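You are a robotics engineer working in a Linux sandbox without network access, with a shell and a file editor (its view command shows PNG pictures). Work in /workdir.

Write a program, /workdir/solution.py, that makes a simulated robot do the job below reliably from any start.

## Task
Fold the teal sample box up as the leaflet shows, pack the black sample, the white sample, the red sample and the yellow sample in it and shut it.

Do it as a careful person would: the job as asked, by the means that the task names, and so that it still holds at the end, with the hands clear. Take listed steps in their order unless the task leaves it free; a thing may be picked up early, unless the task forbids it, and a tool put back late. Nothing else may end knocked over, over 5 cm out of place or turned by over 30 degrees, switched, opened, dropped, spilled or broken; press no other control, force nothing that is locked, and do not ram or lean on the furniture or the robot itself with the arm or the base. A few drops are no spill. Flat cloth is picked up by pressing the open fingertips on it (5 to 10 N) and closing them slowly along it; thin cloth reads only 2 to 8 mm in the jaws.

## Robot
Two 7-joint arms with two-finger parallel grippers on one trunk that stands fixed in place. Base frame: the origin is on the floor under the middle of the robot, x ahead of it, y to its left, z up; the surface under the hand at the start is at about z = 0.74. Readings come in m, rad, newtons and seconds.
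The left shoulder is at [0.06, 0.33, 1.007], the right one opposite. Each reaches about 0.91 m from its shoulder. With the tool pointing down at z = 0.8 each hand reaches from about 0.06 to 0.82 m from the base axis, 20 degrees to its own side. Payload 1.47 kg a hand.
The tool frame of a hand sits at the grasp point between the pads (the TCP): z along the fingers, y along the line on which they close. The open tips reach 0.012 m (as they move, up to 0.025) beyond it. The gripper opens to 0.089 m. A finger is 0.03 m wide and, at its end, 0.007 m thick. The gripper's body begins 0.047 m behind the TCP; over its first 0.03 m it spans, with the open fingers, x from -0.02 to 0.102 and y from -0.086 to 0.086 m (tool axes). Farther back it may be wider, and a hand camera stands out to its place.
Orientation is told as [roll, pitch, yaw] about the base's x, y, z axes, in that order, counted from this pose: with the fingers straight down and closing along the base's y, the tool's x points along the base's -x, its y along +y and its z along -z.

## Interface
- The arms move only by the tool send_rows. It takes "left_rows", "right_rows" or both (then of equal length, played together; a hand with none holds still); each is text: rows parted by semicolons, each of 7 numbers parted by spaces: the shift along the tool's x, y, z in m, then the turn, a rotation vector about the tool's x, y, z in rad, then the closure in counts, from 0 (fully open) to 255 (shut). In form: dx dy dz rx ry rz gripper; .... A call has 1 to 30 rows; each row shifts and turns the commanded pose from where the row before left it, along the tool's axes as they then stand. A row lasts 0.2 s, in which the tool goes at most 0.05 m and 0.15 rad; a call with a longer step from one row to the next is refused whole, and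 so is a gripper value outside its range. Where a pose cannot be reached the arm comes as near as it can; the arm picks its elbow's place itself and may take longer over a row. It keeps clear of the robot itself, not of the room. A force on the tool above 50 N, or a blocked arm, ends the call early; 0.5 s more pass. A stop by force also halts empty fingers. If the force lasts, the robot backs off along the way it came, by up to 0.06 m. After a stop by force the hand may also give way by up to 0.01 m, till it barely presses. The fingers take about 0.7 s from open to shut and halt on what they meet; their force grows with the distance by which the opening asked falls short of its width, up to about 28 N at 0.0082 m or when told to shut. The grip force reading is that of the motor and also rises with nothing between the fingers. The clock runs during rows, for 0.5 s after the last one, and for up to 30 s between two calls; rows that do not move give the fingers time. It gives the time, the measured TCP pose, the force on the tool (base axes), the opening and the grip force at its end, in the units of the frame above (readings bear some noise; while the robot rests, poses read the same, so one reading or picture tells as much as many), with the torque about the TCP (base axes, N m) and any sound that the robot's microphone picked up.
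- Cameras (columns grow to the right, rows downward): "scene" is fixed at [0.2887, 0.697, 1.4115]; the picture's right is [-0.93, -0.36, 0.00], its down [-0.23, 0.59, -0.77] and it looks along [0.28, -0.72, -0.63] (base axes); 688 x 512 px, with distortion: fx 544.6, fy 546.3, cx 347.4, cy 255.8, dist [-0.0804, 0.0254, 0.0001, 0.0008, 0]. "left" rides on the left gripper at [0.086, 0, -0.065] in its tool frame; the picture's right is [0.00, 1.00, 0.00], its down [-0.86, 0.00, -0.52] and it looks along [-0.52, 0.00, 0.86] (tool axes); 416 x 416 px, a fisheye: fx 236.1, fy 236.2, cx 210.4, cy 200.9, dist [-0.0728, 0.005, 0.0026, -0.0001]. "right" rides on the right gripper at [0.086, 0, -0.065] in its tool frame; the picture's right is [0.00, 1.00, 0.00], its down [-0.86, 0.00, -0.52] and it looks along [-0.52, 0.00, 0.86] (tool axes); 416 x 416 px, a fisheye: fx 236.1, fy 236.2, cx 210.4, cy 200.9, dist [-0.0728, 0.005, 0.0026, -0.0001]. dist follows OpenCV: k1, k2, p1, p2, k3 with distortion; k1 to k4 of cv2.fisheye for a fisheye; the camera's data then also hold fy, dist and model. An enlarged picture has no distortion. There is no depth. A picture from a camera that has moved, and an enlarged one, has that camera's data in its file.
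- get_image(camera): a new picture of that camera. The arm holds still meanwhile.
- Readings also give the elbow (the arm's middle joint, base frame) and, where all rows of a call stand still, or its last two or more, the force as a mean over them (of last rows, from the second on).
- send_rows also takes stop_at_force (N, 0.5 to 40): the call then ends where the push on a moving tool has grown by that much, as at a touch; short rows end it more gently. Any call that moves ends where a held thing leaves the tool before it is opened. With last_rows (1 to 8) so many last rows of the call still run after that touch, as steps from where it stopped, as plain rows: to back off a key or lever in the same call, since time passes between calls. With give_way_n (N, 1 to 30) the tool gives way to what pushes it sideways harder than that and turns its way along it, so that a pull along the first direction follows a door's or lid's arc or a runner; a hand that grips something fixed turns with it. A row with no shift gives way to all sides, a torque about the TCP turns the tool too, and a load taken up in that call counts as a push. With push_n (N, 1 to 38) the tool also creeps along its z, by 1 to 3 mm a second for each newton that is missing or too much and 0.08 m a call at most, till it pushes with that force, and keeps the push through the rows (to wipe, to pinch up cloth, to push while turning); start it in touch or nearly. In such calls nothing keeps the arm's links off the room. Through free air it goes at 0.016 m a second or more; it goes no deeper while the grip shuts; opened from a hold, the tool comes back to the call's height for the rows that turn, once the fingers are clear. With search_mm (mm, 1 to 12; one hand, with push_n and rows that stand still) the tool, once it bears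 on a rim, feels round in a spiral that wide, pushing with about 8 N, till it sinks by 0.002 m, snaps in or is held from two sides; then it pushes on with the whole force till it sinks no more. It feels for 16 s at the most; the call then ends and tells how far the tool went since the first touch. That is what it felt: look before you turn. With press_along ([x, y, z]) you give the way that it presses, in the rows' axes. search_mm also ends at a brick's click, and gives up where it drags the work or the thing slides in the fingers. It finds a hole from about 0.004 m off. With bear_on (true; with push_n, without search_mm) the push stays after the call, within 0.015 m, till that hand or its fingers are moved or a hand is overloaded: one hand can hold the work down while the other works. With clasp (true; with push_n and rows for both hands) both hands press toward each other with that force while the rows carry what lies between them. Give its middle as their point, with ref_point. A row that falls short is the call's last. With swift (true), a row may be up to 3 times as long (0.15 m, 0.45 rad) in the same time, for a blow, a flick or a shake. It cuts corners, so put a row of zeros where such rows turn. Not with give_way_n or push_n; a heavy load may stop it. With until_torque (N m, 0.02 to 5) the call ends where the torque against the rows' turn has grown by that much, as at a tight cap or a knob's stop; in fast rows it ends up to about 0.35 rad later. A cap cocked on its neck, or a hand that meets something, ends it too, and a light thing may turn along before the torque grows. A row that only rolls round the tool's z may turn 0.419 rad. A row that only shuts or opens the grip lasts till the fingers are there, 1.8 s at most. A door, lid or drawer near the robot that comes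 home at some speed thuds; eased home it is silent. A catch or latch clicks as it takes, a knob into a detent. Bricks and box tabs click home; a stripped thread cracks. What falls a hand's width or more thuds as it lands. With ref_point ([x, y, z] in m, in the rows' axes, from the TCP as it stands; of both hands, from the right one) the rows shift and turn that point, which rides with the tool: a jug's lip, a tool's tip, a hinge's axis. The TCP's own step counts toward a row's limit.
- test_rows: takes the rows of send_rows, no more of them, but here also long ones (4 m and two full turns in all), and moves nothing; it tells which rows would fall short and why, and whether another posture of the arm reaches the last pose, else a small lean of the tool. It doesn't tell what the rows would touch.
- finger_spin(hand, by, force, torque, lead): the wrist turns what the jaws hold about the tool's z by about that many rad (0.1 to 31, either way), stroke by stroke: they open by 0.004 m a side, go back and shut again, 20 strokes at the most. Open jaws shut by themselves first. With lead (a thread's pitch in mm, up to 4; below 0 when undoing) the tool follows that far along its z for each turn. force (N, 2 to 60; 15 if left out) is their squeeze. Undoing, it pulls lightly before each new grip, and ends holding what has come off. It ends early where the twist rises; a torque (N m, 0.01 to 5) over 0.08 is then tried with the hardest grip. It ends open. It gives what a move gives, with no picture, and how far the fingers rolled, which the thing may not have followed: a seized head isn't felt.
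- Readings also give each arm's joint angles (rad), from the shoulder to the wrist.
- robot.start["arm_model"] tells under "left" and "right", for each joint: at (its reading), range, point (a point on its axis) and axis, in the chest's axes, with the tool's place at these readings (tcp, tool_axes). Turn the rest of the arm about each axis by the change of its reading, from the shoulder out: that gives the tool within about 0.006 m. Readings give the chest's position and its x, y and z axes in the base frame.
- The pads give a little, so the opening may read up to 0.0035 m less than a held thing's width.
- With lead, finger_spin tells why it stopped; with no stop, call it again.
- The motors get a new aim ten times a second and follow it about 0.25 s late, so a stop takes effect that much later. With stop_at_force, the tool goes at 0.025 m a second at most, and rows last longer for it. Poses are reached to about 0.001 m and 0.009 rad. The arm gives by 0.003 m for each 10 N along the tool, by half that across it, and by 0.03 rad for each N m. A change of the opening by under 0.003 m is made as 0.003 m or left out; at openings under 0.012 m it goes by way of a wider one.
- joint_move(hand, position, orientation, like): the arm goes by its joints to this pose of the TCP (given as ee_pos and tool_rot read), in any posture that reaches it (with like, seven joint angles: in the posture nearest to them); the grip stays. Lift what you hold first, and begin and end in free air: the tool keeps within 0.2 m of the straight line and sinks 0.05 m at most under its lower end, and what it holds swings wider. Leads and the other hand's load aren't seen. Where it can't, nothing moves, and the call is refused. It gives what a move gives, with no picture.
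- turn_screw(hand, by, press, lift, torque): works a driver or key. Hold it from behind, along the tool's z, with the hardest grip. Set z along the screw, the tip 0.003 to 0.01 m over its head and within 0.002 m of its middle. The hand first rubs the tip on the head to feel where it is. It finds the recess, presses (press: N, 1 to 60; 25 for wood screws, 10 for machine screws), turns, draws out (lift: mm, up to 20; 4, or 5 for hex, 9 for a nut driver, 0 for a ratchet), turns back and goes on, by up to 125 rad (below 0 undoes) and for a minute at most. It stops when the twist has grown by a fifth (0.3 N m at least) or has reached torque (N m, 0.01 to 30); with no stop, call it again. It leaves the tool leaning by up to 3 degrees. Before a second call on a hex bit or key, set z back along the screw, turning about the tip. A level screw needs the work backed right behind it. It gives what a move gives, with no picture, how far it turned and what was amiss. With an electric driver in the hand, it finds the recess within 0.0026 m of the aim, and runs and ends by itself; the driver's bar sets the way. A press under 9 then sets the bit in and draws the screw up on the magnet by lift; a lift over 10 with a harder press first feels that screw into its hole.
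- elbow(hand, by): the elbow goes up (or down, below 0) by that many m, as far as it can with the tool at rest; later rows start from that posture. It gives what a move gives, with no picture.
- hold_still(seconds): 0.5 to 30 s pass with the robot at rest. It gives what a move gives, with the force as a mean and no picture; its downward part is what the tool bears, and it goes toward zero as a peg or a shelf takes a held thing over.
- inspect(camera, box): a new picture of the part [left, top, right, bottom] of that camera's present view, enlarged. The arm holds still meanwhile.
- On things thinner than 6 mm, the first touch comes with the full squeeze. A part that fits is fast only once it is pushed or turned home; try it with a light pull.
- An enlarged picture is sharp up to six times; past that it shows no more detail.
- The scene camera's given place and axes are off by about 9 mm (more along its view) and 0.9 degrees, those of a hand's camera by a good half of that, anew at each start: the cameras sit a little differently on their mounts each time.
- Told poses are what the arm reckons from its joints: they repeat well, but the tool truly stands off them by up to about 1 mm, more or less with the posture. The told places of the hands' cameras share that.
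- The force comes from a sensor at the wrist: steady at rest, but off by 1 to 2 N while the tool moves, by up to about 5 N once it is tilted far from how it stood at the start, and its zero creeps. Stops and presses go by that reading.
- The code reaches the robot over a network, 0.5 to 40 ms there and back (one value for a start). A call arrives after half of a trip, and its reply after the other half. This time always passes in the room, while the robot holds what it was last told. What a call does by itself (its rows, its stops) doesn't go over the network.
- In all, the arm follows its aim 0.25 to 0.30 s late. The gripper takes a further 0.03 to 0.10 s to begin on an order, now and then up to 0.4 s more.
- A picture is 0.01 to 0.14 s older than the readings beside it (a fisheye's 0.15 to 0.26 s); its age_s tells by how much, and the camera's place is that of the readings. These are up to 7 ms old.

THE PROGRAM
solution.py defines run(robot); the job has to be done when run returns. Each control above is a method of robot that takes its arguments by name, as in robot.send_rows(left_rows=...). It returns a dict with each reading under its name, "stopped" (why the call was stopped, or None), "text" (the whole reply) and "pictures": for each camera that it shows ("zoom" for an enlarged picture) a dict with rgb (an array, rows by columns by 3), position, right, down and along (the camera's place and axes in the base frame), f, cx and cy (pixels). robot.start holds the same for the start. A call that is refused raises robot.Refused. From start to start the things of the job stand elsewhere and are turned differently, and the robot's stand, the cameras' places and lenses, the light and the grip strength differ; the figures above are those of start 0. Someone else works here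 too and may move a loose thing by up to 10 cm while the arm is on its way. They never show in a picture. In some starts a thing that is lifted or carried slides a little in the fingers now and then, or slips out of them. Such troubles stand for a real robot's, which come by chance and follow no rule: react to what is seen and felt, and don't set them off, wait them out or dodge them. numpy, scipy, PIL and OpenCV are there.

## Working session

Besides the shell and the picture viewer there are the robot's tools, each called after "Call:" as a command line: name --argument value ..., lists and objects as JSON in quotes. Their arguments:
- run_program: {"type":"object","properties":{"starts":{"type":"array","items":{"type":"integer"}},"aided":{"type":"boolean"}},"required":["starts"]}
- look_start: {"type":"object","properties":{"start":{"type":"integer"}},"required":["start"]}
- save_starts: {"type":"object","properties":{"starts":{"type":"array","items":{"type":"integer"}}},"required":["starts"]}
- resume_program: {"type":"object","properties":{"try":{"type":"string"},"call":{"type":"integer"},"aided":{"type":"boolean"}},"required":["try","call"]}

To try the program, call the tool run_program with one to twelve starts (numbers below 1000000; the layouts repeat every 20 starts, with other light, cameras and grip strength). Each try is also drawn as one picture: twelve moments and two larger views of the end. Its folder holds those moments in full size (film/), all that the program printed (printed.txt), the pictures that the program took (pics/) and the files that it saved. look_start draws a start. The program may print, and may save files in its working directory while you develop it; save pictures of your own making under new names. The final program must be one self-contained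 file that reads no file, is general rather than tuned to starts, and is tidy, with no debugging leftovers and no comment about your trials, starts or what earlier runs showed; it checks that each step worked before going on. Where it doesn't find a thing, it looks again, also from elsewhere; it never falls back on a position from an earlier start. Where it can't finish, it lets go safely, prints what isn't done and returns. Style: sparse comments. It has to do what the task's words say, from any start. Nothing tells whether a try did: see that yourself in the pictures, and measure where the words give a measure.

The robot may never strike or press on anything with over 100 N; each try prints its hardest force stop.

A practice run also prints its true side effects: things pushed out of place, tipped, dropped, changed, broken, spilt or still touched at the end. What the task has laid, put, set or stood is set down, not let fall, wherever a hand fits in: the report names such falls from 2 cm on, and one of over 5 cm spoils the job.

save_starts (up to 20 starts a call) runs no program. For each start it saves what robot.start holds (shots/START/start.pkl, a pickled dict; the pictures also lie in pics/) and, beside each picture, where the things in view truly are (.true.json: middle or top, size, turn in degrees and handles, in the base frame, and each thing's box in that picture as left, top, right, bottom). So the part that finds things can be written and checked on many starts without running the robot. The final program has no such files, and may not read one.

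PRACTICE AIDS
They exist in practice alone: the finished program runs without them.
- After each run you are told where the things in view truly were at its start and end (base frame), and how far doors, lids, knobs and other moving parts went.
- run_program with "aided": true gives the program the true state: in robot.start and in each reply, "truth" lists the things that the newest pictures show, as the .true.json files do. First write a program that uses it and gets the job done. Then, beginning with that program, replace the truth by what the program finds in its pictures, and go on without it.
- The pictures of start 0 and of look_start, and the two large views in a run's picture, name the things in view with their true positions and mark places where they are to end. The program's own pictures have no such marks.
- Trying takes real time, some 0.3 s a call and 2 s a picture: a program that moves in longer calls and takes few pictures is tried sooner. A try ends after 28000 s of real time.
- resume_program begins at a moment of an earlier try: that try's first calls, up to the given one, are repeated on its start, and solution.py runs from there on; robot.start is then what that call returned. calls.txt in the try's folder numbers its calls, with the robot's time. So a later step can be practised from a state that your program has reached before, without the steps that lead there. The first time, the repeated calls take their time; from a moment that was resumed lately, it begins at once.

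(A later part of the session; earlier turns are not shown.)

```bash
cd /workdir && cat sight.py
```

```text
SWING = {'base': (0, 14, 2), 'front wall': (-3, 100, 2), 'wall top': (0, 100, 3), 'inner wall': (0, 110, 3),
         'back wall': (-2, 95, 1), 'lid': (-3, 100, 1.5), 'flap': (-3, 120, 3)}
for end in ENDS:
    SWING.update({end + ' side': (-4, 125, 2.5), end + ' wing': (-4, 125, 3), end + ' front ear': (-60, 120, 2.5), end + ' back ear': (-60, 120, 2.5)})
CREASES = list(SWING)
SAMPLE = V(30, 25, 18)
SAMPLE_TOP = TABLE + 28
GREY = np.float32([1.06, 1, 0.92])
SURE = {'black': 2.4, 'white': 2.4, 'red': 1.5, 'yellow': 1.5}


def pick(image, pixels):
    flat = np.float32(pixels).reshape(-1, 2)
    padded = np.pad(flat, ((0, -len(flat) % 512), (0, 0))).reshape(-1, 512, 2)
    values = cv2.remap(image, padded, None, cv2.INTER_LINEAR).reshape(-1, *image.shape[2:])
    return values[:len(flat)].reshape(pixels.shape[:-1] + image.shape[2:])


def grid(frame, xs, ys):
    return frame.world(np.stack(np.meshgrid(xs, ys, [0.0], indexing='ij'), -1)[:, :, 0])


def stencil(polygons, yaw, step, size):
    """The polygons, turned by yaw, as a filter for a grid of this step."""
    image = np.zeros((2 * size + 1,) * 2, 'f4')
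    for polygon in polygons:
        cv2.fillPoly(image, [np.int32((np.array(polygon) @ rz(yaw)[:2, :2].T / step + size)[:, ::-1] * 16)], 1, shift=4)
    return image


def frame_of(state):
    return Frame.flat(state['x'], state['y'], state['yaw'], state['mirror'])


def state_of(box, angles):
    return {**angles, 'x': box.origin[0], 'y': box.origin[1], 'yaw': box.yaw, 'mirror': box.mirror}


def oblong(x0, x1, y0, y1):
    return [(x0, y0), (x1, y0), (x1, y1), (x0, y1)]


def colour_name(top, around):
    """The colour of a sample's top, judged by the part with least glare."""
    r, g, b = top[top.sum(1) <= np.percentile(top.sum(1), 35)].mean(0) + 8
    if r > 1.33 * g and r * b > g * g:
        return 'red'
    if g > 1.33 * b and r > g:
        return 'yellow'
    if max(r / g, g / r, g / b, b / g) < 1.33:
        return 'black' if r + g + b < 0.8 * np.median(around.sum(1)) + 24 else 'white'
    return None


def hand_balls(pose):
    """Balls (middle and radius) that cover a hand."""
    half, tip = pose.opening / 2, overhang(pose.opening)
    balls = [(0, 0, -95, 60), (0, 0, -150, 62), (0, 0, -215, 62), (0, 0, -280, 62), (-45, 0, -130, 35), (55, 0, -65, 18), (86, 0, -65, 24)]
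    for s in (-1, 1):
        balls += [(0, s * (half + 4), tip - 10, 18), (0, s * (half + 9), tip - 32, 21), (0, s * (half * 0.7 + 28), tip - 58, 27)]
    return [(pose.p + pose.R @ ball[:3], ball[3]) for ball in balls]


class View:
    """A picture from a hand's camera."""

    def __init__(self, hand, picture, gains, mount, balls):
        self.hand, self.picture = hand, picture
        self.mounted(mount)
        self.balls = [(middle, radius) for middle, radius in balls if np.linalg.norm(middle - self.p) > radius + 20]
        rgb = np.float32(picture['rgb'] * gains)
        self.rgb = cv2.GaussianBlur(GREY * np.where(picture['rgb'] > 250, rgb.max(2, keepdims=True), rgb), (0, 0), 0.6)
        r, g, b = self.rgb.transpose(2, 0, 1)
        self.excess = np.minimum(g, b) - r
        self.hue = self.excess / (r + g + b + 25)
        level = np.median(self.hue[self.hue > 0.1]) if (self.hue > 0.1).sum() > 200 else 0.18
        self.teal = np.clip((self.hue - level + 0.15) / 0.13, 0, 1).astype('f4')

    def mounted(self, mount):
        R = np.array([self.picture[k] for k in ('right', 'down', 'along')]).T
        self.p, self.R = V(*self.picture['position']) * 1000 + R @ mount[:3], R @ rot(mount[3:], 1)

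    def pixels(self, points):
        c, q = self.picture, (points - self.p) @ self.R
        radius = np.hypot(q[..., 0], q[..., 1]) + 1e-9
        angle = np.minimum(np.arctan2(radius, q[..., 2]), 1.5)
        scale = angle * np.polyval([*c['dist'][::-1], 1], angle ** 2) / radius
        return q[..., :2] * scale[..., None] * (c['f'], c['fy']) + (c['cx'], c['cy'])

    def sees(self, points):
        pixels, rays = self.pixels(points), points - self.p
        length = np.linalg.norm(rays, axis=-1)
        seen = (rays @ self.R[:, 2] > cos(57) * length) & (pixels > 5).all(-1) & (pixels < V(*self.rgb.shape[1::-1]) - 6).all(-1)
        for middle, radius in self.balls:
            d = middle - self.p
            nearest = np.clip(rays @ d / length, 0, length)
            seen &= d @ d - 2 * nearest * (rays @ d) / length + nearest ** 2 > radius ** 2
        return seen

    def match(self, points, outward, reach):
        """For each point its pixel, the way out of the teal there, and how far that way the teal ends (nan: nowhere)."""
        pixels = self.pixels(points)
        normals = self.pixels(points + outward) - pixels
        normals /= np.linalg.norm(normals, axis=1, keepdims=True) + 1e-9
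        if not len(points):
            return pixels, normals, np.zeros(0)
        offsets = np.arange(-reach - 2.5, reach + 2.6, 0.5)
        line = pixels[:, None] + offsets[:, None] * normals[:, None]
        teal, excess = pick(self.teal, line), pick(self.excess, line)
        step = (excess[:, 2:-6] - excess[:, 6:-2]) * (teal[:, :-8] - teal[:, 8:] > 0.35)
        inner = step[:, 1:-1]
        peaks = (inner >= step[:, :-2]) & (inner > step[:, 2:]) & (inner > 5)
        best = np.where(peaks, np.abs(offsets[5:-5]), np.inf).argmin(1)
        a, b, c = (step[np.arange(len(best)), best + k] for k in range(3))
        found = offsets[5 + best] + 0.25 * (a - c) / np.minimum(a - 2 * b + c, -1e-6)
        return pixels, normals, np.where(peaks.any(1), found, np.nan)


class Eyes:
    """Finds the card, the table's edge and the samples in the pictures of the hands' cameras."""

    def __init__(self, arms):
        self.arms = arms
        self.model = Card()
        self.mount, self.gains = {}, {}

    def view(self, hand):
        picture = self.arms.call('get_image', camera=hand)['pictures'][hand]
        if hand not in self.gains:
            # The gripper's grey body, along the picture's lower border, shows the camera's colour cast.
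            body = np.median(picture['rgb'][-4:, 90:-90], (0, 1)) + 1
            self.gains[hand] = body[1] / body
        balls = [ball for h in SIDE for ball in hand_balls(self.arms.pose(h))]
        if self.arms.pose(hand).opening > self.arms.aim[hand].opening + 3:
            balls.append((self.arms.pose(hand).p, 42))
        return View(hand, picture, self.gains[hand], self.mount.get(hand, np.zeros(6)), balls)

    def agreement(self, view, state, wanted, reach=4):
        _, points, outward = self.model.edges(view, state, wanted)
        return np.nan_to_num(1 - (view.match(points, outward, reach)[2] / (reach + 0.5)) ** 2)

    def slide_into_place(self, view, state, wanted, shift, turn):
        _, points, outward = self.model.edges(view, state, wanted)
        if len(points) < 10:
            return state
        points, outward = points[::len(points) // 200 + 1], outward[::len(points) // 200 + 1]
        step = np.clip(shift / 8, 2, 5)
        teal = cv2.GaussianBlur(view.teal, (0, 0), step / 2)
        span = np.arange(-(shift // step), shift // step + 1) * step
        moves = np.stack([*np.meshgrid(span, span), np.zeros((len(span),) * 2)], -1).reshape(-1, 1, 3)
        middle, origin, best = points.mean(0), V(state['x'], state['y'], 0), (-np.inf,)
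        for yaw in np.arange(-turn, turn + 0.1, step / 2):
            inner, outer = ((points + k * outward - middle) @ rz(yaw).T + middle + moves for k in (-step / 2 - 1, step / 2 + 1))
            score = (pick(teal, view.pixels(inner)) - pick(teal, view.pixels(outer))).mean(1)
            score -= 0.03 * (np.linalg.norm(moves[:, 0], axis=1) / shift + abs(yaw) / turn)
            if score.max() > best[0]:
                best = score.max(), rz(yaw) @ (origin - middle) + middle + moves[score.argmax(), 0], yaw
        return {**state, 'x': best[1][0], 'y': best[1][1], 'yaw': state['yaw'] + best[2]}

    def swing_into_place(self, view, state, name):
        wanted, angles = self.model.family([name]), np.arange(*SWING[name])
        scores = [(self.agreement(view, {**state, name: a}, wanted) - 0.4).sum() - 0.03 * abs(a - state[name]) for a in angles]
        return {**state, name: angles[np.argmax(scores)]}

    def refine(self, views, state, spread, reaches=(5, 3, 2.5, 2)):
        """Least squares on the distances to the teal's edges; gives the state and how uncertain it is."""
        names, weights = list(spread), 1 / V(*spread.values())
        start = V(*(state[name] for name in names))

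        def project(values, matches):
            trial = {**state, **dict(zip(names, values))}
            placed, out = self.model.placed(trial), []
            for view, which, normals, _ in matches:
                if (view.hand, 0) in trial:
                    view.mounted(V(*(trial[view.hand, k] for k in range(6))))
                out.append((view.pixels(self.model.world(placed, which)) * normals).sum(1))
            return np.concatenate(out)
        values = start.copy()
        for reach in reaches:
            matches = []
            for view in views:
                which, points, outward = self.model.edges(view, state)
                pixels, normals, off = view.match(points, outward, reach)
                found = np.isfinite(off)
                matches.append((view, which[found], normals[found], ((pixels * normals).sum(1) + off)[found]))
            targets, now = np.concatenate([m[3] for m in matches]), project(values, matches)
            slopes = np.stack([project(values + 0.1 * e, matches) - now for e in np.eye(len(names))], 1) / 0.1
            change = np.zeros(len(names))
            for _ in range(4):
                trust = 0.5 / (1 + ((targets - now - slopes @ change) / (reach / 3)) ** 2)
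                normal = slopes.T * trust @ slopes + np.diag(weights ** 2)
                change = np.linalg.solve(normal, slopes.T * trust @ (targets - now) + weights ** 2 * (start - values))
            values = values + change
            project(values, matches)
            state = {**state, **dict(zip(names, values))}
        return state, dict(zip(names, np.sqrt(np.diag(np.linalg.inv(normal)))))

    def share(self, view, state):
        """How many of the model's edges, slivers aside, are there in the picture."""
        _, points, outward = self.model.edges(view, state, widths=(2.2, 4.4))
        return np.isfinite(view.match(points, outward, 2)[2]).sum() / max(len(points), 60)

    def with_mounts(self, views, state):
        """Fit the flat blank together with the way each camera sits on its hand."""
        mounts = {(view.hand, k): size for view in views for k, size in enumerate((4, 4, 10, 0.6, 0.6, 0.6))}
        return self.refine(views, {**state, **dict.fromkeys(mounts, 0.0)}, {'x': 20, 'y': 20, 'yaw': 5, **mounts}, (18, 14, 10, 6, 4, 3, 2, 2))

    def calibrate(self, views, box, angles):
        state, _ = self.with_mounts(views, state_of(box, angles))
        if min(self.share(view, state) for view in views) < 0.7:
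            raise Trouble('the pictures of the blank do not agree')
        self.mount = {hand: V(*(state[hand, k] for k in range(6))) for hand in SIDE}
        return frame_of(state)

    def fit(self, view, state, free, shift):
        """Lay the model on a picture, with these creases at any angle; None where it does not agree."""
        fixed = ~self.model.family(free)
        enough = len(self.model.edges(view, state, fixed)[0]) > 50
        state = self.slide_into_place(view, state, fixed if enough else None, shift, min(shift / 3, 36))
        for name in list(free) + list(free[:-1]):
            state = self.swing_into_place(view, state, name)
        if self.mount:
            spread = {'x': 5, 'y': 5, 'yaw': 3, **{name: 2 for name in CREASES if state[name]}, **{name: 15 for name in free}}
            state, doubt = self.refine([view], state, spread)
        else:
            state, doubt = self.with_mounts([view], state)
        self.note(self.share(view, state), doubt)
        return state if self.share(view, state) > 0.72 and (not self.mount or max(doubt['x'], doubt['y']) < 2.5) else None

    def find_blank(self, views):
        points = grid(Frame.flat(0, 0), np.arange(100, 1100, 6), np.arange(-750, 750, 6))
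        votes = [np.where(view.sees(points), 2 * pick(view.teal, view.pixels(points)) - 1, 0) for view in views]
        votes, outlines, found = np.float32(np.clip(sum(votes), -1, 1)), [p.outline for p in self.model.panels.values()], []
        for yaw in range(0, 360, 4):
            inside = stencil(outlines, yaw, 6, 62)
            score = cv2.filter2D(votes, -1, 2 * inside - cv2.dilate(inside, np.ones((9, 9))), borderType=cv2.BORDER_CONSTANT)
            x, y, _ = points.reshape(-1, 3)[score.argmax()]
            found.append((score.max() / inside.sum(), dict(x=x, y=y, yaw=wrap(yaw, 180), mirror=1 if cos(wrap(yaw, 180) - yaw) > 0 else -1)))
        score, state = max(found, key=lambda f: f[0])
        return frame_of(state) if score > 0.8 else None

    def find_edge(self, views, xs, yaws):
        """The table's front edge: the straight step of colour that all views show in the same place."""
        best = (0, None)
        for yaw in yaws:
            steps = []
            for view in views:
                frame = Frame.flat(0, 0, yaw)
                points = grid(frame, xs, frame.local(view.p)[1] + np.arange(-300, 301, 8))
                pixels = view.pixels(points)
                colour, clear = pick(np.log(view.rgb + 12), pixels), view.sees(points) & (pick(view.teal, pixels) < 0.3)
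                colour = np.dstack([colour.mean(2), 3 * (colour[..., 0] - colour[..., 2])])
                both = clear[4:] & clear[:-4]
                change = ((colour[4:] - colour[:-4]) * both[..., None]).sum(1) / (both.sum(1, keepdims=True) + 10)
                steps.append(np.linalg.norm(change, axis=1))
            score = np.sqrt(steps).mean(0) ** 2
            k = score.argmax()
            if score[k] > best[0]:
                near = slice(max(k - 3, 0), k + 4)
                best = score[k], Frame.flat(np.average(xs[2:-2][near], weights=score[near]) / cos(yaw), 0, yaw)
        return best[1] if best[0] > 0.08 else None

    def spot_samples(self, views, table, xs, ys):
        """Strength, place and colour of the spots on the table where all the views show a sample's four edges."""
        points, step = grid(Frame(V(0, 0, SAMPLE_TOP), np.eye(3)), xs, ys), xs[1] - xs[0]
        scores, flats = [], []
        for view in views:
            flat, score = pick(view.rgb, view.pixels(points)), 0
            for yaw in range(0, 180, 10):
                sides = []
                for k in range(4):
                    a, b = SAMPLE[k % 2], 0.85 * SAMPLE[1 - k % 2]
                    inner, outer = (stencil([oblong(a + d, a + d + 5, -b, b)], yaw + 90 * k, step, int(48 / step)) for d in (-7, 2))
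                    sides.append(np.linalg.norm(cv2.filter2D(np.sqrt(flat), -1, inner / inner.sum() - outer / outer.sum()), axis=2))
                score = np.maximum(score, np.sqrt(np.min(sides, 0) * np.median(sides, 0)))
            seen = cv2.erode(np.uint8(view.sees(points)), np.ones((int(54 / step),) * 2)) > 0
            scores.append(np.where(seen, cv2.dilate(score, np.ones((7, 7))) + 0.1 * score, np.inf))
            flats.append(flat)
        score = np.nan_to_num(np.min(scores, 0), posinf=0) * np.isfinite(scores).mean(0) ** 0.5 * (table.local(points)[..., 0] > 10)
        spots = []
        while score.max() > 1.0 and len(spots) < 8:
            at = np.unravel_index(score.argmax(), score.shape)
            distance = np.linalg.norm(points - points[at], axis=2)
            top, around = min(((flat[distance < 20], flat[(distance > 45) & (distance < 90)]) for flat, s in zip(flats, scores) if np.isfinite(s[at])),
                              key=lambda parts: parts[0].mean() / parts[1].mean())
            spots.append((score[at], points[at], colour_name(top, around)))
            score[distance < 51] = 0
        return spots

    def best_sample(self, view, tops, turns):
        """Of these poses of a sample, the one whose edges are clearest in the picture, and the clearness of its weakest side."""
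        image, sides = np.sqrt(view.rgb), []
        for k in range(4):
            out, along, up = (turns @ (rz(90 * k) @ e) for e in np.eye(3))
            middle = tops + SAMPLE[k % 2] * out
            edge = middle + np.linspace(-0.8, 0.8, 7)[:, None, None] * SAMPLE[1 - k % 2] * along
            top, foot = (np.linalg.norm(np.median(pick(image, view.pixels(e - 1.2 * out)) - pick(image, view.pixels(e + 1.2 * out)), 0), axis=1) ** 0.5
                         for e in (edge, edge - SAMPLE[2] * up))
            sides.append(np.where(((view.p - middle) * out).sum(1) > 0, (top + foot) / 2, top))
        k = np.sum(sides, 0).argmax()
        return Frame(tops[k], turns[k]), np.min(sides, 0)[k]

    def lying_sample(self, view, spot):
        """The frame on top of a sample that lies flat close to a spot, or None."""
        sample, moves = Frame(spot, np.eye(3)), np.array([X, Y, (view.p - spot) / (view.p - spot)[2]])
        for spans in (((12, 2), (12, 2), (9, 9), (90, 6)), ((3, 1), (3, 1), (12, 2), (4, 2)), ((1, 0.5), (1, 0.5), (2, 1), (2, 0.5))):
            *amounts, angles = (a.reshape(-1, 1) for a in np.meshgrid(*(np.arange(-span, span + step / 2, step) for span, step in spans)))
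            turns = Rotation.from_rotvec(np.radians(angles) * UP).as_matrix() @ sample.R
            sample, clearness = self.best_sample(view, sample.origin + np.hstack(amounts) @ moves, turns)
        self.note(clearness)
        return sample if clearness > 0.9 else None

    def find_sample(self, view, name, table, near):
        """The sample that lies where it was last seen, or else one of its colour close by."""
        span = np.arange(-170, 171, 2.5)
        spots = self.spot_samples([view], table, near[0] + span, near[1] + span)
        stayed = [point for strength, point, _ in spots if strength > 1.5 and np.linalg.norm(point - near) < 28]
        for point in stayed + [point for strength, point, colour in spots if colour == name and strength > SURE[name]]:
            sample = self.lying_sample(view, point)
            if sample:
                return sample
        return None
```

```bash
cd /workdir && sed -n 1,400p job.py
```

```text
SLOTS = {'black': (36.5, 33), 'white': (-36.5, 33), 'red': (36.5, -25), 'yellow': (-36.5, -25)}
ROLLED = [name for name in CREASES if name.endswith(('side', 'front ear', 'front wall', 'wall top', 'inner wall'))]
INSET = 28.0
STAND_X = 168.0
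CLEAR_X = 375.0
GRIP = 51.0


def U(a):
    """The direction at this angle from the box's y, seen from its side."""
    return V(0, cos(a), sin(a))


def W(a):
    """The same, counted from the box's -y."""
    return V(0, -cos(a), sin(a))


def pusher(frame, hinge, e, length, a, tilt=20.0, low=10.0, bite=3.0, camera=-1):
    """Shut fingers, leaning toward e, whose narrow side holds at angle a a panel that lay along e."""
    along, out = cos(a) * e + sin(a) * UP, sin(a) * e - cos(a) * UP
    back, side = sin(tilt) * e + cos(tilt) * UP, cos(tilt) * e - sin(tilt) * UP
    if a < 90 - tilt:
        bite *= min(1, (90 - tilt - a) / 30) if bite > 0 else 1
        corner = hinge + (length - bite) * along + 1.5 * out - (low - 3) * back + 3 * side
    else:
        corner = hinge + (length - low + 3) * along + 4.5 * out
    tip = corner + 12 * side - 3 * back
    # Close to the robot the hand also leans away from it, as far as its knuckles clear the table.
    away = np.clip(0.33 * (268 - frame.world(hinge)[0]), 0, np.clip(1.6 * (tip[2] + 50 * cos(tilt) - 11), 0, 18))
    return frame.tip(tip, rot(np.cross(back, X), away) @ lean(e, tilt) @ camera_toward(camera * e))


def steps(*states, size=6.0):
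    """States between the given ones, at most `size` apart."""
    states = np.array(states, float)
    out = [states[0]]
    for a, b in zip(states, states[1:]):
        out += list(np.linspace(a, b, int(np.ceil(np.max(np.abs(b - a)) / size + 1e-9)) + 1)[1:])
    return out


class Job:
    """One hand holds the card down at the table's edge while the other folds; near and far are as the robot sees them."""

    def __init__(self, robot):
        self.arms = Arms(robot)
        self.eyes = Eyes(self.arms)
        self.angles = dict.fromkeys(CREASES, 0.0)
        self.locked = []
        self.lid_held = False
        self.box = self.table = self.holder = self.carried = None
        self.unloaded = 0.0
        self.station = -60.0
        self.follows = 0.6
        self.samples = {}
        self.lid_hand, self.front_hand = 'left', 'right'

    def outward(self, hand):
        return Y if hand == self.lid_hand else -Y

    def look(self, hand, *free, shift=8.0):
        """Find the card anew, with these creases at any angle; failing that, more widely and from higher up."""
        start, state = self.arms.aim[hand], None
        if self.locked and not self.lid_held:
            free += ('back wall',)
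        for away in (0, 70, 130):
            if away:
                self.arms.go(hand, within_reach(hand, start.moved(away * UP)))
            view = self.eyes.view(hand)
            loose = [name for name in CREASES if name in free or away and self.angles[name] > 15 and name not in self.locked]
            for reach in sorted({shift, 110}):
                state = state or self.eyes.fit(view, state_of(self.box, self.angles), loose, reach)
            if state:
                self.box, self.angles = frame_of(state), {name: state[name] for name in CREASES}
                return away and self.arms.go(hand, start)
        raise Trouble('the box is not to be seen')

    def till(self, name, least, tries=3):
        """Repeat a step till this crease stands at the angle."""
        for _ in range(tries):
            if self.angles[name] >= least:
                return
            yield
        if self.angles[name] < least:
            raise Trouble(f'the {name} does not stay folded')

    def hover(self, hand, x, y, camera, height=125.0, opening=0.0):
        pose = self.box.tip((x, y, height), camera_toward(camera), opening)
        way = [pose]
        if self.arms.aim[hand].R[:, 0] @ pose.R[:, 0] < 0.7:
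            aside = self.box.R @ self.outward(hand) * 90
            way = [self.arms.aim[hand].moved(aside), pose.moved(aside), pose]
        self.arms.travel(hand, *way, height=min(height, 125))

    def park(self, hand):
        pose = Frame.flat(self.table.origin[0] + 40, 400 * SIDE[hand]).tip((0, 0, 260), camera_toward(Y * SIDE[hand]), OPEN)
        self.arms.travel(hand, pose, height=260, swing=20)

    def hold(self, hand, x, y, tilt, opening=0.0, camera=None, newtons=22):
        """Press the card on the table at this spot, unless the hand is there already."""
        e = self.outward(hand)
        pose = self.box.tip((x, y, 3), lean(e, tilt) @ camera_toward(e if camera is None else camera), opening)
        now = self.arms.aim[hand]
        if self.holder == hand and np.linalg.norm((now.p - pose.p)[:2]) < 17 and np.abs(now.R - pose.R).max() < 0.1:
            return self.arms.keep_pressing(hand, self.unloaded + newtons)
        self.release()
        self.arms.travel(hand, pose.moved(35 * UP).above(70), height=90)
        self.arms.go(hand, pose.moved(60 * UP))
        self.holder, self.lid_held = hand, y > 125
        if self.lid_held:
            self.angles.update({'back wall': 0, 'lid': 1})
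        self.unloaded = self.arms.press(hand, pose, newtons)

    def hold_base(self, x=0.0):
        if self.angles['inner wall'] > 80:
            self.hold(self.front_hand, x, -30, 20)
        else:
            self.hold(self.lid_hand, x, 40, 30)

    def release(self):
        hand, self.holder, self.lid_held = self.holder, None, False
        if hand:
            self.arms.shift(hand, 20 * UP, step=5)

    def inset(self, y):
        return self.table.local(self.box.world((0, y, 0)))[0]

    def tipping_inset(self, width):
        """How far from the table's edge the middle line lies when a near panel this wide is to dip past the robot's stand."""
        return max(INSET, STAND_X + width - self.table.origin[0])

    def line_up(self, looker, y, inset=INSET, along=None, within=5):
        """Slide the card till its middle line at y lies this far from the table's edge, and the base at `along`."""
        for _ in range(10):
            off = V(inset - self.inset(y), 0 if along is None else along - self.table.local(self.box.origin)[1], 0)
            if abs(off[0]) < within and abs(off[1]) < 15:
                return
            self.hold_base(12 if off[0] < -12 else 0)
            d = self.table.R @ off * min(1, 45 / np.linalg.norm(off))
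            self.arms.keep_pressing(self.holder, self.unloaded + 14)
            self.arms.rub(self.holder, self.arms.aim[self.holder].moved(d), self.unloaded + 14)
            self.box = self.box.moved(0.7 * d)
            self.look(looker, shift=35)
        raise Trouble('the card does not slide on the table')

    def clear_of_robot(self, looker, y, width, along, slack=22):
        """Leave room for the hand between the robot and a near panel, which still has to overhang the edge."""
        inset = min(CLEAR_X - self.table.origin[0], width - 23)
        if inset - self.inset(y) > slack:
            self.bring(inset, along)
        if self.inset(y) > width - 16:
            self.hover(looker, 0, y + 100 * self.outward(looker)[1], self.outward(looker))
            self.line_up(looker, y, inset)

    def off_table(self, pose):
        """The pose of shut fingers, drawn back a little where they would meet the table."""
        tips = self.table.local([pose.p + pose.R @ (x, y, overhang(0)) for x in (-13, 13) for y in (-7, 7)])
        depth = max([0, *-tips[tips[:, 0] > -4, 2]])
        if depth > 11:
            raise Trouble('the card does not overhang the table far enough')
        return pose.moved(-pose.R[:, 2] * depth)

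    def overview(self, y):
        """Two pictures of each half of the table."""
        views = {hand: [] for hand in SIDE}
        for x in (470, 630):
            for hand, side in SIDE.items():
                self.arms.travel(hand, Pose(V(x, y * side, TABLE + 340), camera_toward(Y * side) @ DOWN, OPEN), height=280)
            for hand in SIDE:
                views[hand].append(self.eyes.view(hand))
        return views

    def spot_samples(self, views):
        """The strongest spot of each colour, with its strength."""
        spots = [spot for hand, side in SIDE.items() for spot in
                 self.eyes.spot_samples(views[hand], self.table, np.arange(220, 980, 3.0), np.arange(-450, 450, 3.0) + 320 * side)]
        return {name: (strength, Frame(point, np.eye(3))) for strength, point, name in sorted(spots, key=lambda spot: spot[0]) if name}

    def lay_table(self, edge):
        self.table = Frame.flat(*edge.origin[:2], edge.yaw, self.box.mirror)

    def survey(self):
        self.box = self.table = None
        best = dict.fromkeys(SLOTS, (0, None))
        for y in (400, 280, 500):
            views = self.overview(y)
            both = views['left'] + views['right']
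            self.box = self.box or self.eyes.find_blank(both)
            if self.box:
                self.table = self.table or self.eyes.find_edge(both, np.arange(200, self.box.origin[0], 2.5), np.arange(-10, 10.1, 1))
            if self.table:
                best.update({name: spot for name, spot in self.spot_samples(views).items() if spot[0] > best[name][0]})
            if all(best[name][0] > SURE[name] for name in SLOTS):
                break
        self.samples = {name: sample for name, (_, sample) in best.items()}
        if None in self.samples.values():
            raise Trouble('the blank, the table edge or a sample is not to be found')
        self.lay_table(self.table)
        self.lid_hand, self.front_hand = ('left', 'right')[::self.box.mirror]
        return both

    def workplace(self):
        """A place along the table's edge where card and hands keep clear of the samples' boards."""
        spots = self.table.local([sample.origin for sample in self.samples.values()])[:, :2]
        more = max(0, CLEAR_X - 80 - self.table.origin[0])
        used = np.float32([(0, -190), (120, -190), (175, -135), (205, -45), (205, 250), (120, 315), (0, 315)]) + np.float32((more, 0))

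        def cost(y):
            gap = min(-cv2.pointPolygonTest(used, (float(p[0]), float(p[1] - y)), True) for p in spots)
            return abs(y + 60) - 10 * min(gap, 100)
        return min(np.arange(-130.0, 11, 5), key=cost)

    def drag(self, middle, inset, along, within, skew):
        """Lay the card along the table's edge under two fingertips; it turns with them only while it slides."""
        hand = 'left' if self.box.world(middle)[1] > 0 else 'right'
        self.release()
        self.park(OTHER[hand])
        twist = yaw = 0
        for _ in range(10):
            self.arms.travel(hand, within_reach(hand, self.box.tip(middle + 230 * UP, camera_toward(X), OPEN)), height=150)
            self.look(hand, shift=40)
            if abs(twist) > 3:
                self.follows = np.clip((self.follows + 2 * (self.box.yaw - yaw) / twist) / 3, 0.25, 1)
            start, yaw, turn = self.box.world(middle), self.box.yaw, self.table.yaw - self.box.yaw
            off = V(inset + np.clip(4 * abs(turn) - 60, 0, 100), along, 0) + middle - self.table.local(start)
            if abs(off[0]) < within and abs(off[1]) < 14 and abs(turn) < skew:
                return hand
            move, twist = self.table.R @ (off + np.clip(0.3 * off, -6, 6)), np.clip(turn / self.follows + np.clip(turn, -1.5, 1.5), -55, 55)
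            pose = self.box.tip(middle + 3 * UP, camera_toward(X), OPEN)
            self.arms.go(hand, pose.moved(25 * UP))
            self.arms.press(hand, pose, 13)
            legs = 2 + int(abs(twist) / 9)
            sway = self.box.R @ Y * min(4 * abs(twist), 25)
            way = [self.arms.aim[hand].turned(start, rz(twist * k / legs)).moved(move * k / legs + sway * (-1) ** k * (k < legs))
                   for k in range(1, legs + 1)]
            self.arms.go(hand, *way, way[-1].moved(15 * UP), step=12, turn=3)
            self.box = self.box.turned(start, rz(twist * self.follows)).moved(0.75 * move)
        raise Trouble('the card does not follow the fingers')

    def bring(self, inset, along):
        """Drag the half-folded box by its base, unless it lies about right."""
        off = self.table.local(self.box.origin)[:2] - (inset, along)
        if abs(self.table.yaw - self.box.yaw) > 3.5 or abs(off[0]) > 22 or abs(off[1]) > 40:
            self.park(self.drag(np.clip(30 - self.inset(0), 0, 40) * X, inset, along, 6, 2.2))

    def calibrate(self, first):
        """Learn from the flat blank how the cameras sit on the hands."""
        views = []
        for hand in (first, OTHER[first]):
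            for x, y, height, camera in ((20, 130, 200, Y), (0, 50, 260, X), (20, -30, 170, -Y))[::int(self.outward(hand)[1])]:
                self.arms.travel(hand, self.box.tip((x, y, height), camera_toward(camera), OPEN), height=150)
                views.append(self.eyes.view(hand))
            self.park(hand)
        self.box = self.eyes.calibrate(views, self.box, self.angles)
        return views

    def set_up(self):
        views = self.survey()
        self.station = self.workplace()
        views += self.calibrate(self.drag(55 * Y, self.tipping_inset(134.7), self.station, 18, 5))
        for view in views:
            view.mounted(self.eyes.mount[view.hand])
        edge = self.eyes.find_edge(views, self.table.origin[0] + np.arange(-30, 30), self.table.yaw + np.arange(-2, 2.1, 0.25))
        self.lay_table(edge or self.table)
        hand = self.drag(55 * Y, self.tipping_inset(134.7), self.station, 4.5, 1.5)
        if hand != self.lid_hand:
            self.park(hand)

    def fold(self, hand, frame, hinge, e, length, start, top, hold=0.0, camera=-1):
        def at(a, bite=3.0):
            low = np.interp(a, (0, 20, 50, 80), (11, 16, 16, 10))
            return self.off_table(pusher(frame, hinge, e, length, a, np.interp(a, (120, 160), (20, 12)), low, bite, camera))
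        first = max(0.0, min(start, 0.45 * start + 18))
        clear = at(first, -14)
        way = [at(a) for a in steps(first, top)]
        self.arms.go(hand, clear.moved(45 * UP))
        self.arms.feel(hand, clear)
        self.arms.go(hand, *way, step=5)
        if hold:
            self.arms.settle(hand, way[-1])
            self.arms.wait(hold)
        self.note(hand)
        back = [at(a) for a in steps(top, max(0.45 * (top - 20), 20), size=10)]
        self.arms.go(hand, *back, back[-1].moved(frame.R @ (8 * e + 50 * UP)), step=10)

    def seesaw(self, name, holder, worker, spot, hinge, length, along):
        """Tip the card over the table's edge, so that the fingers get under a far panel and start its fold."""
        axis, inset = np.cross(self.table.R[:, 0], UP), self.tipping_inset(hinge[0] + length)
        for _ in self.till(name, 24):
            self.bring(inset, along)
            self.hover(worker, 110, hinge[1] + 65 * self.outward(worker)[1], -X)
            self.line_up(worker, spot, inset, within=8 if inset == INSET else 5)
            self.hold(holder, max(17 - self.inset(spot), -38), spot, 10, OPEN, newtons=30)
            self.look(worker, name, shift=12)
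            level = self.arms.aim[holder]
            self.arms.go(holder, level.turned(self.table.origin, rot(axis, 8.5)), turn=1)
            self.arms.keep_pressing(holder, self.unloaded + 31)
            self.note(holder)
            self.fold(worker, self.box.turned(self.table.origin, rot(axis, 6)), hinge, X, length, self.angles[name], 80)
            self.arms.go(holder, level, turn=1)
            self.angles[name] = 35
            self.look_at_fold(worker, name, hinge)
            self.release()

    def look_at_fold(self, hand, name, hinge):
        s = np.sign(hinge[0])
        self.hover(hand, 110 * s, hinge[1] + 65 * self.outward(hand)[1], -s * X)
        ears = [name.replace('side', ear) for ear in ('front ear', 'back ear')] if name.endswith('side') and self.angles[name] > 60 else []
        self.look(hand, name, *ears, shift=12)

    def stand_up(self, name, hand, hinge, length, least, top):
        """Overfold a side or a wing till it stays upright by itself."""
        e = X * np.sign(hinge[0])
        self.look_at_fold(hand, name, hinge)
        for _ in self.till(name, least, 4):
            self.fold(hand, self.box, hinge, e, length, self.angles[name], top, hold=12)
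            self.angles[name] = least
            self.look_at_fold(hand, name, hinge)
            if self.angles[name] > 60:
                top = min(top + (least + 1 - self.angles[name]) / 0.65, 175)

    def sides(self):
        hinges = {end: V(86.3 * s, -35, 1.5) for end, s in ENDS.items()}
        self.arms.travel(self.lid_hand, self.box.tip((0, 90, 125), camera_toward(Y), OPEN), height=125)
        self.seesaw('far side', self.lid_hand, self.front_hand, 25, hinges['far'], 48.4, self.station)
        for end, top in (('far', 148), ('near', 151)):
            if end == 'near':
                self.clear_of_robot(self.front_hand, -35, 134.7, self.station)
            self.hold_base()
            self.stand_up(end + ' side', self.front_hand, hinges[end], 48.4, 86, top)

    def ears(self, hand, which):
        """The inner finger sweeps each ear round; the outer one backs the side."""
        e = self.outward(hand)
        names = [f'{end} {which} ear' for end in ENDS]
        self.hover(hand, 0, 95 * e[1], e, opening=62)
        self.look(hand, *names, shift=12)
        for name, s in zip(names, ENDS.values()):
            def at(b, off=0.0):
                q = V(86.3 * s, 0, 20) + 73.2 * e + np.interp(b, (90, 165), (35, 45)) * (cos(b) * e - s * sin(b) * X)
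                q += (1.5 + off) * (sin(b) * e + s * cos(b) * X) + 15 * e + s * np.interp(b, (0, 35, 80, 100), (12, 7, 7, 0)) * X
                opening = np.clip(87.8 - s * q[0] + np.interp(b, (100, 130), (10, 0)), 13, 62) if b > 90 else 62
                return self.box.tip(q, camera_toward(e), opening, -s * X)
            top = 156
            for _ in self.till(name, 82, 4):
                first = max(0, self.angles[name] - 25)
                clear = at(first, max(36, 18 - 60 * sin(self.angles[name])) if first == 0 else 0)
                self.arms.go(hand, clear.moved(45 * UP))
                self.arms.feel(hand, clear)
                self.arms.go(hand, *[at(b) for b in steps(first, top)], step=6)
                self.arms.wait(1.5)
                self.note(hand)
                self.arms.go(hand, *[at(b) for b in (145, 120, 100, 92)], at(92, 12), at(92, 12).moved(50 * UP), step=8)
                self.hover(hand, 0, 95 * e[1], e, opening=62)
                self.angles[name] = 86
                self.look(hand, name, name.split()[0] + ' side')
                if self.angles[name] > 60:
                    top = min(top + (86 - self.angles[name]) / 0.6, 168)

    def front_ears(self):
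        self.ears(self.front_hand, 'front')

    def front_wall(self):
        hand = self.front_hand
        for _ in self.till('front wall', 15):
            self.bring(INSET, self.station)
            self.hover(hand, 0, -150, -Y, 150)
            self.line_up(hand, -150)
            self.hold_base()
            self.fold(hand, self.box, V(-62, -76.5, 1.5), -Y, 104.8, self.angles['front wall'], 70, camera=1)
            self.hover(hand, 0, -150, -Y, 150)
            self.angles['front wall'] = 30
            self.look(hand, 'front wall')

    def wall_top(self):
        """Push the front wall upright and go on over it, which starts the crease at its top."""
        hand = self.front_hand

        def at(a, over, bite=3.0):
            angle = a + over
            bend = V(0, -76.5, 1.5) + 48 * W(a) + 6.8 * W(a + min(over * over / 90, 96)) + 24 * sin(max(angle - 160, 0)) * W(angle - 90)
            return pusher(self.box, bend, -Y, np.interp(angle, (140, 165), (46.7, 66)), angle, low=13, bite=bite, camera=1)
        for _ in self.till('wall top', 30):
            self.clear_of_robot(hand, 0, 134.7, self.station, 60)
            self.hold_base()
            self.hover(hand, 0, -150, -Y, 150)
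            start = (self.angles['front wall'] - 3, 2)
            self.arms.go(hand, at(*start, -14).moved(30 * UP))
            self.arms.feel(hand, at(*start, -14))
            self.arms.go(hand, *[at(*s) for s in steps(start, (70, 12), (90, 15), (90, 50), (89, 80), (90, 104))], step=5)
            self.note(hand)
            way = [at(*s) for s in steps((90, 104), (80, 85), (60, 65), (42, 45), size=8)]
            self.arms.go(hand, *way, way[-1].moved(self.box.R @ V(0, -10, 50)), step=8)
            self.hover(hand, 0, -130, X, 160, 62)
            self.angles.update({'front wall': 45, 'wall top': 48, 'inner wall': 2})
            self.look(hand, 'front wall', 'wall top')
```

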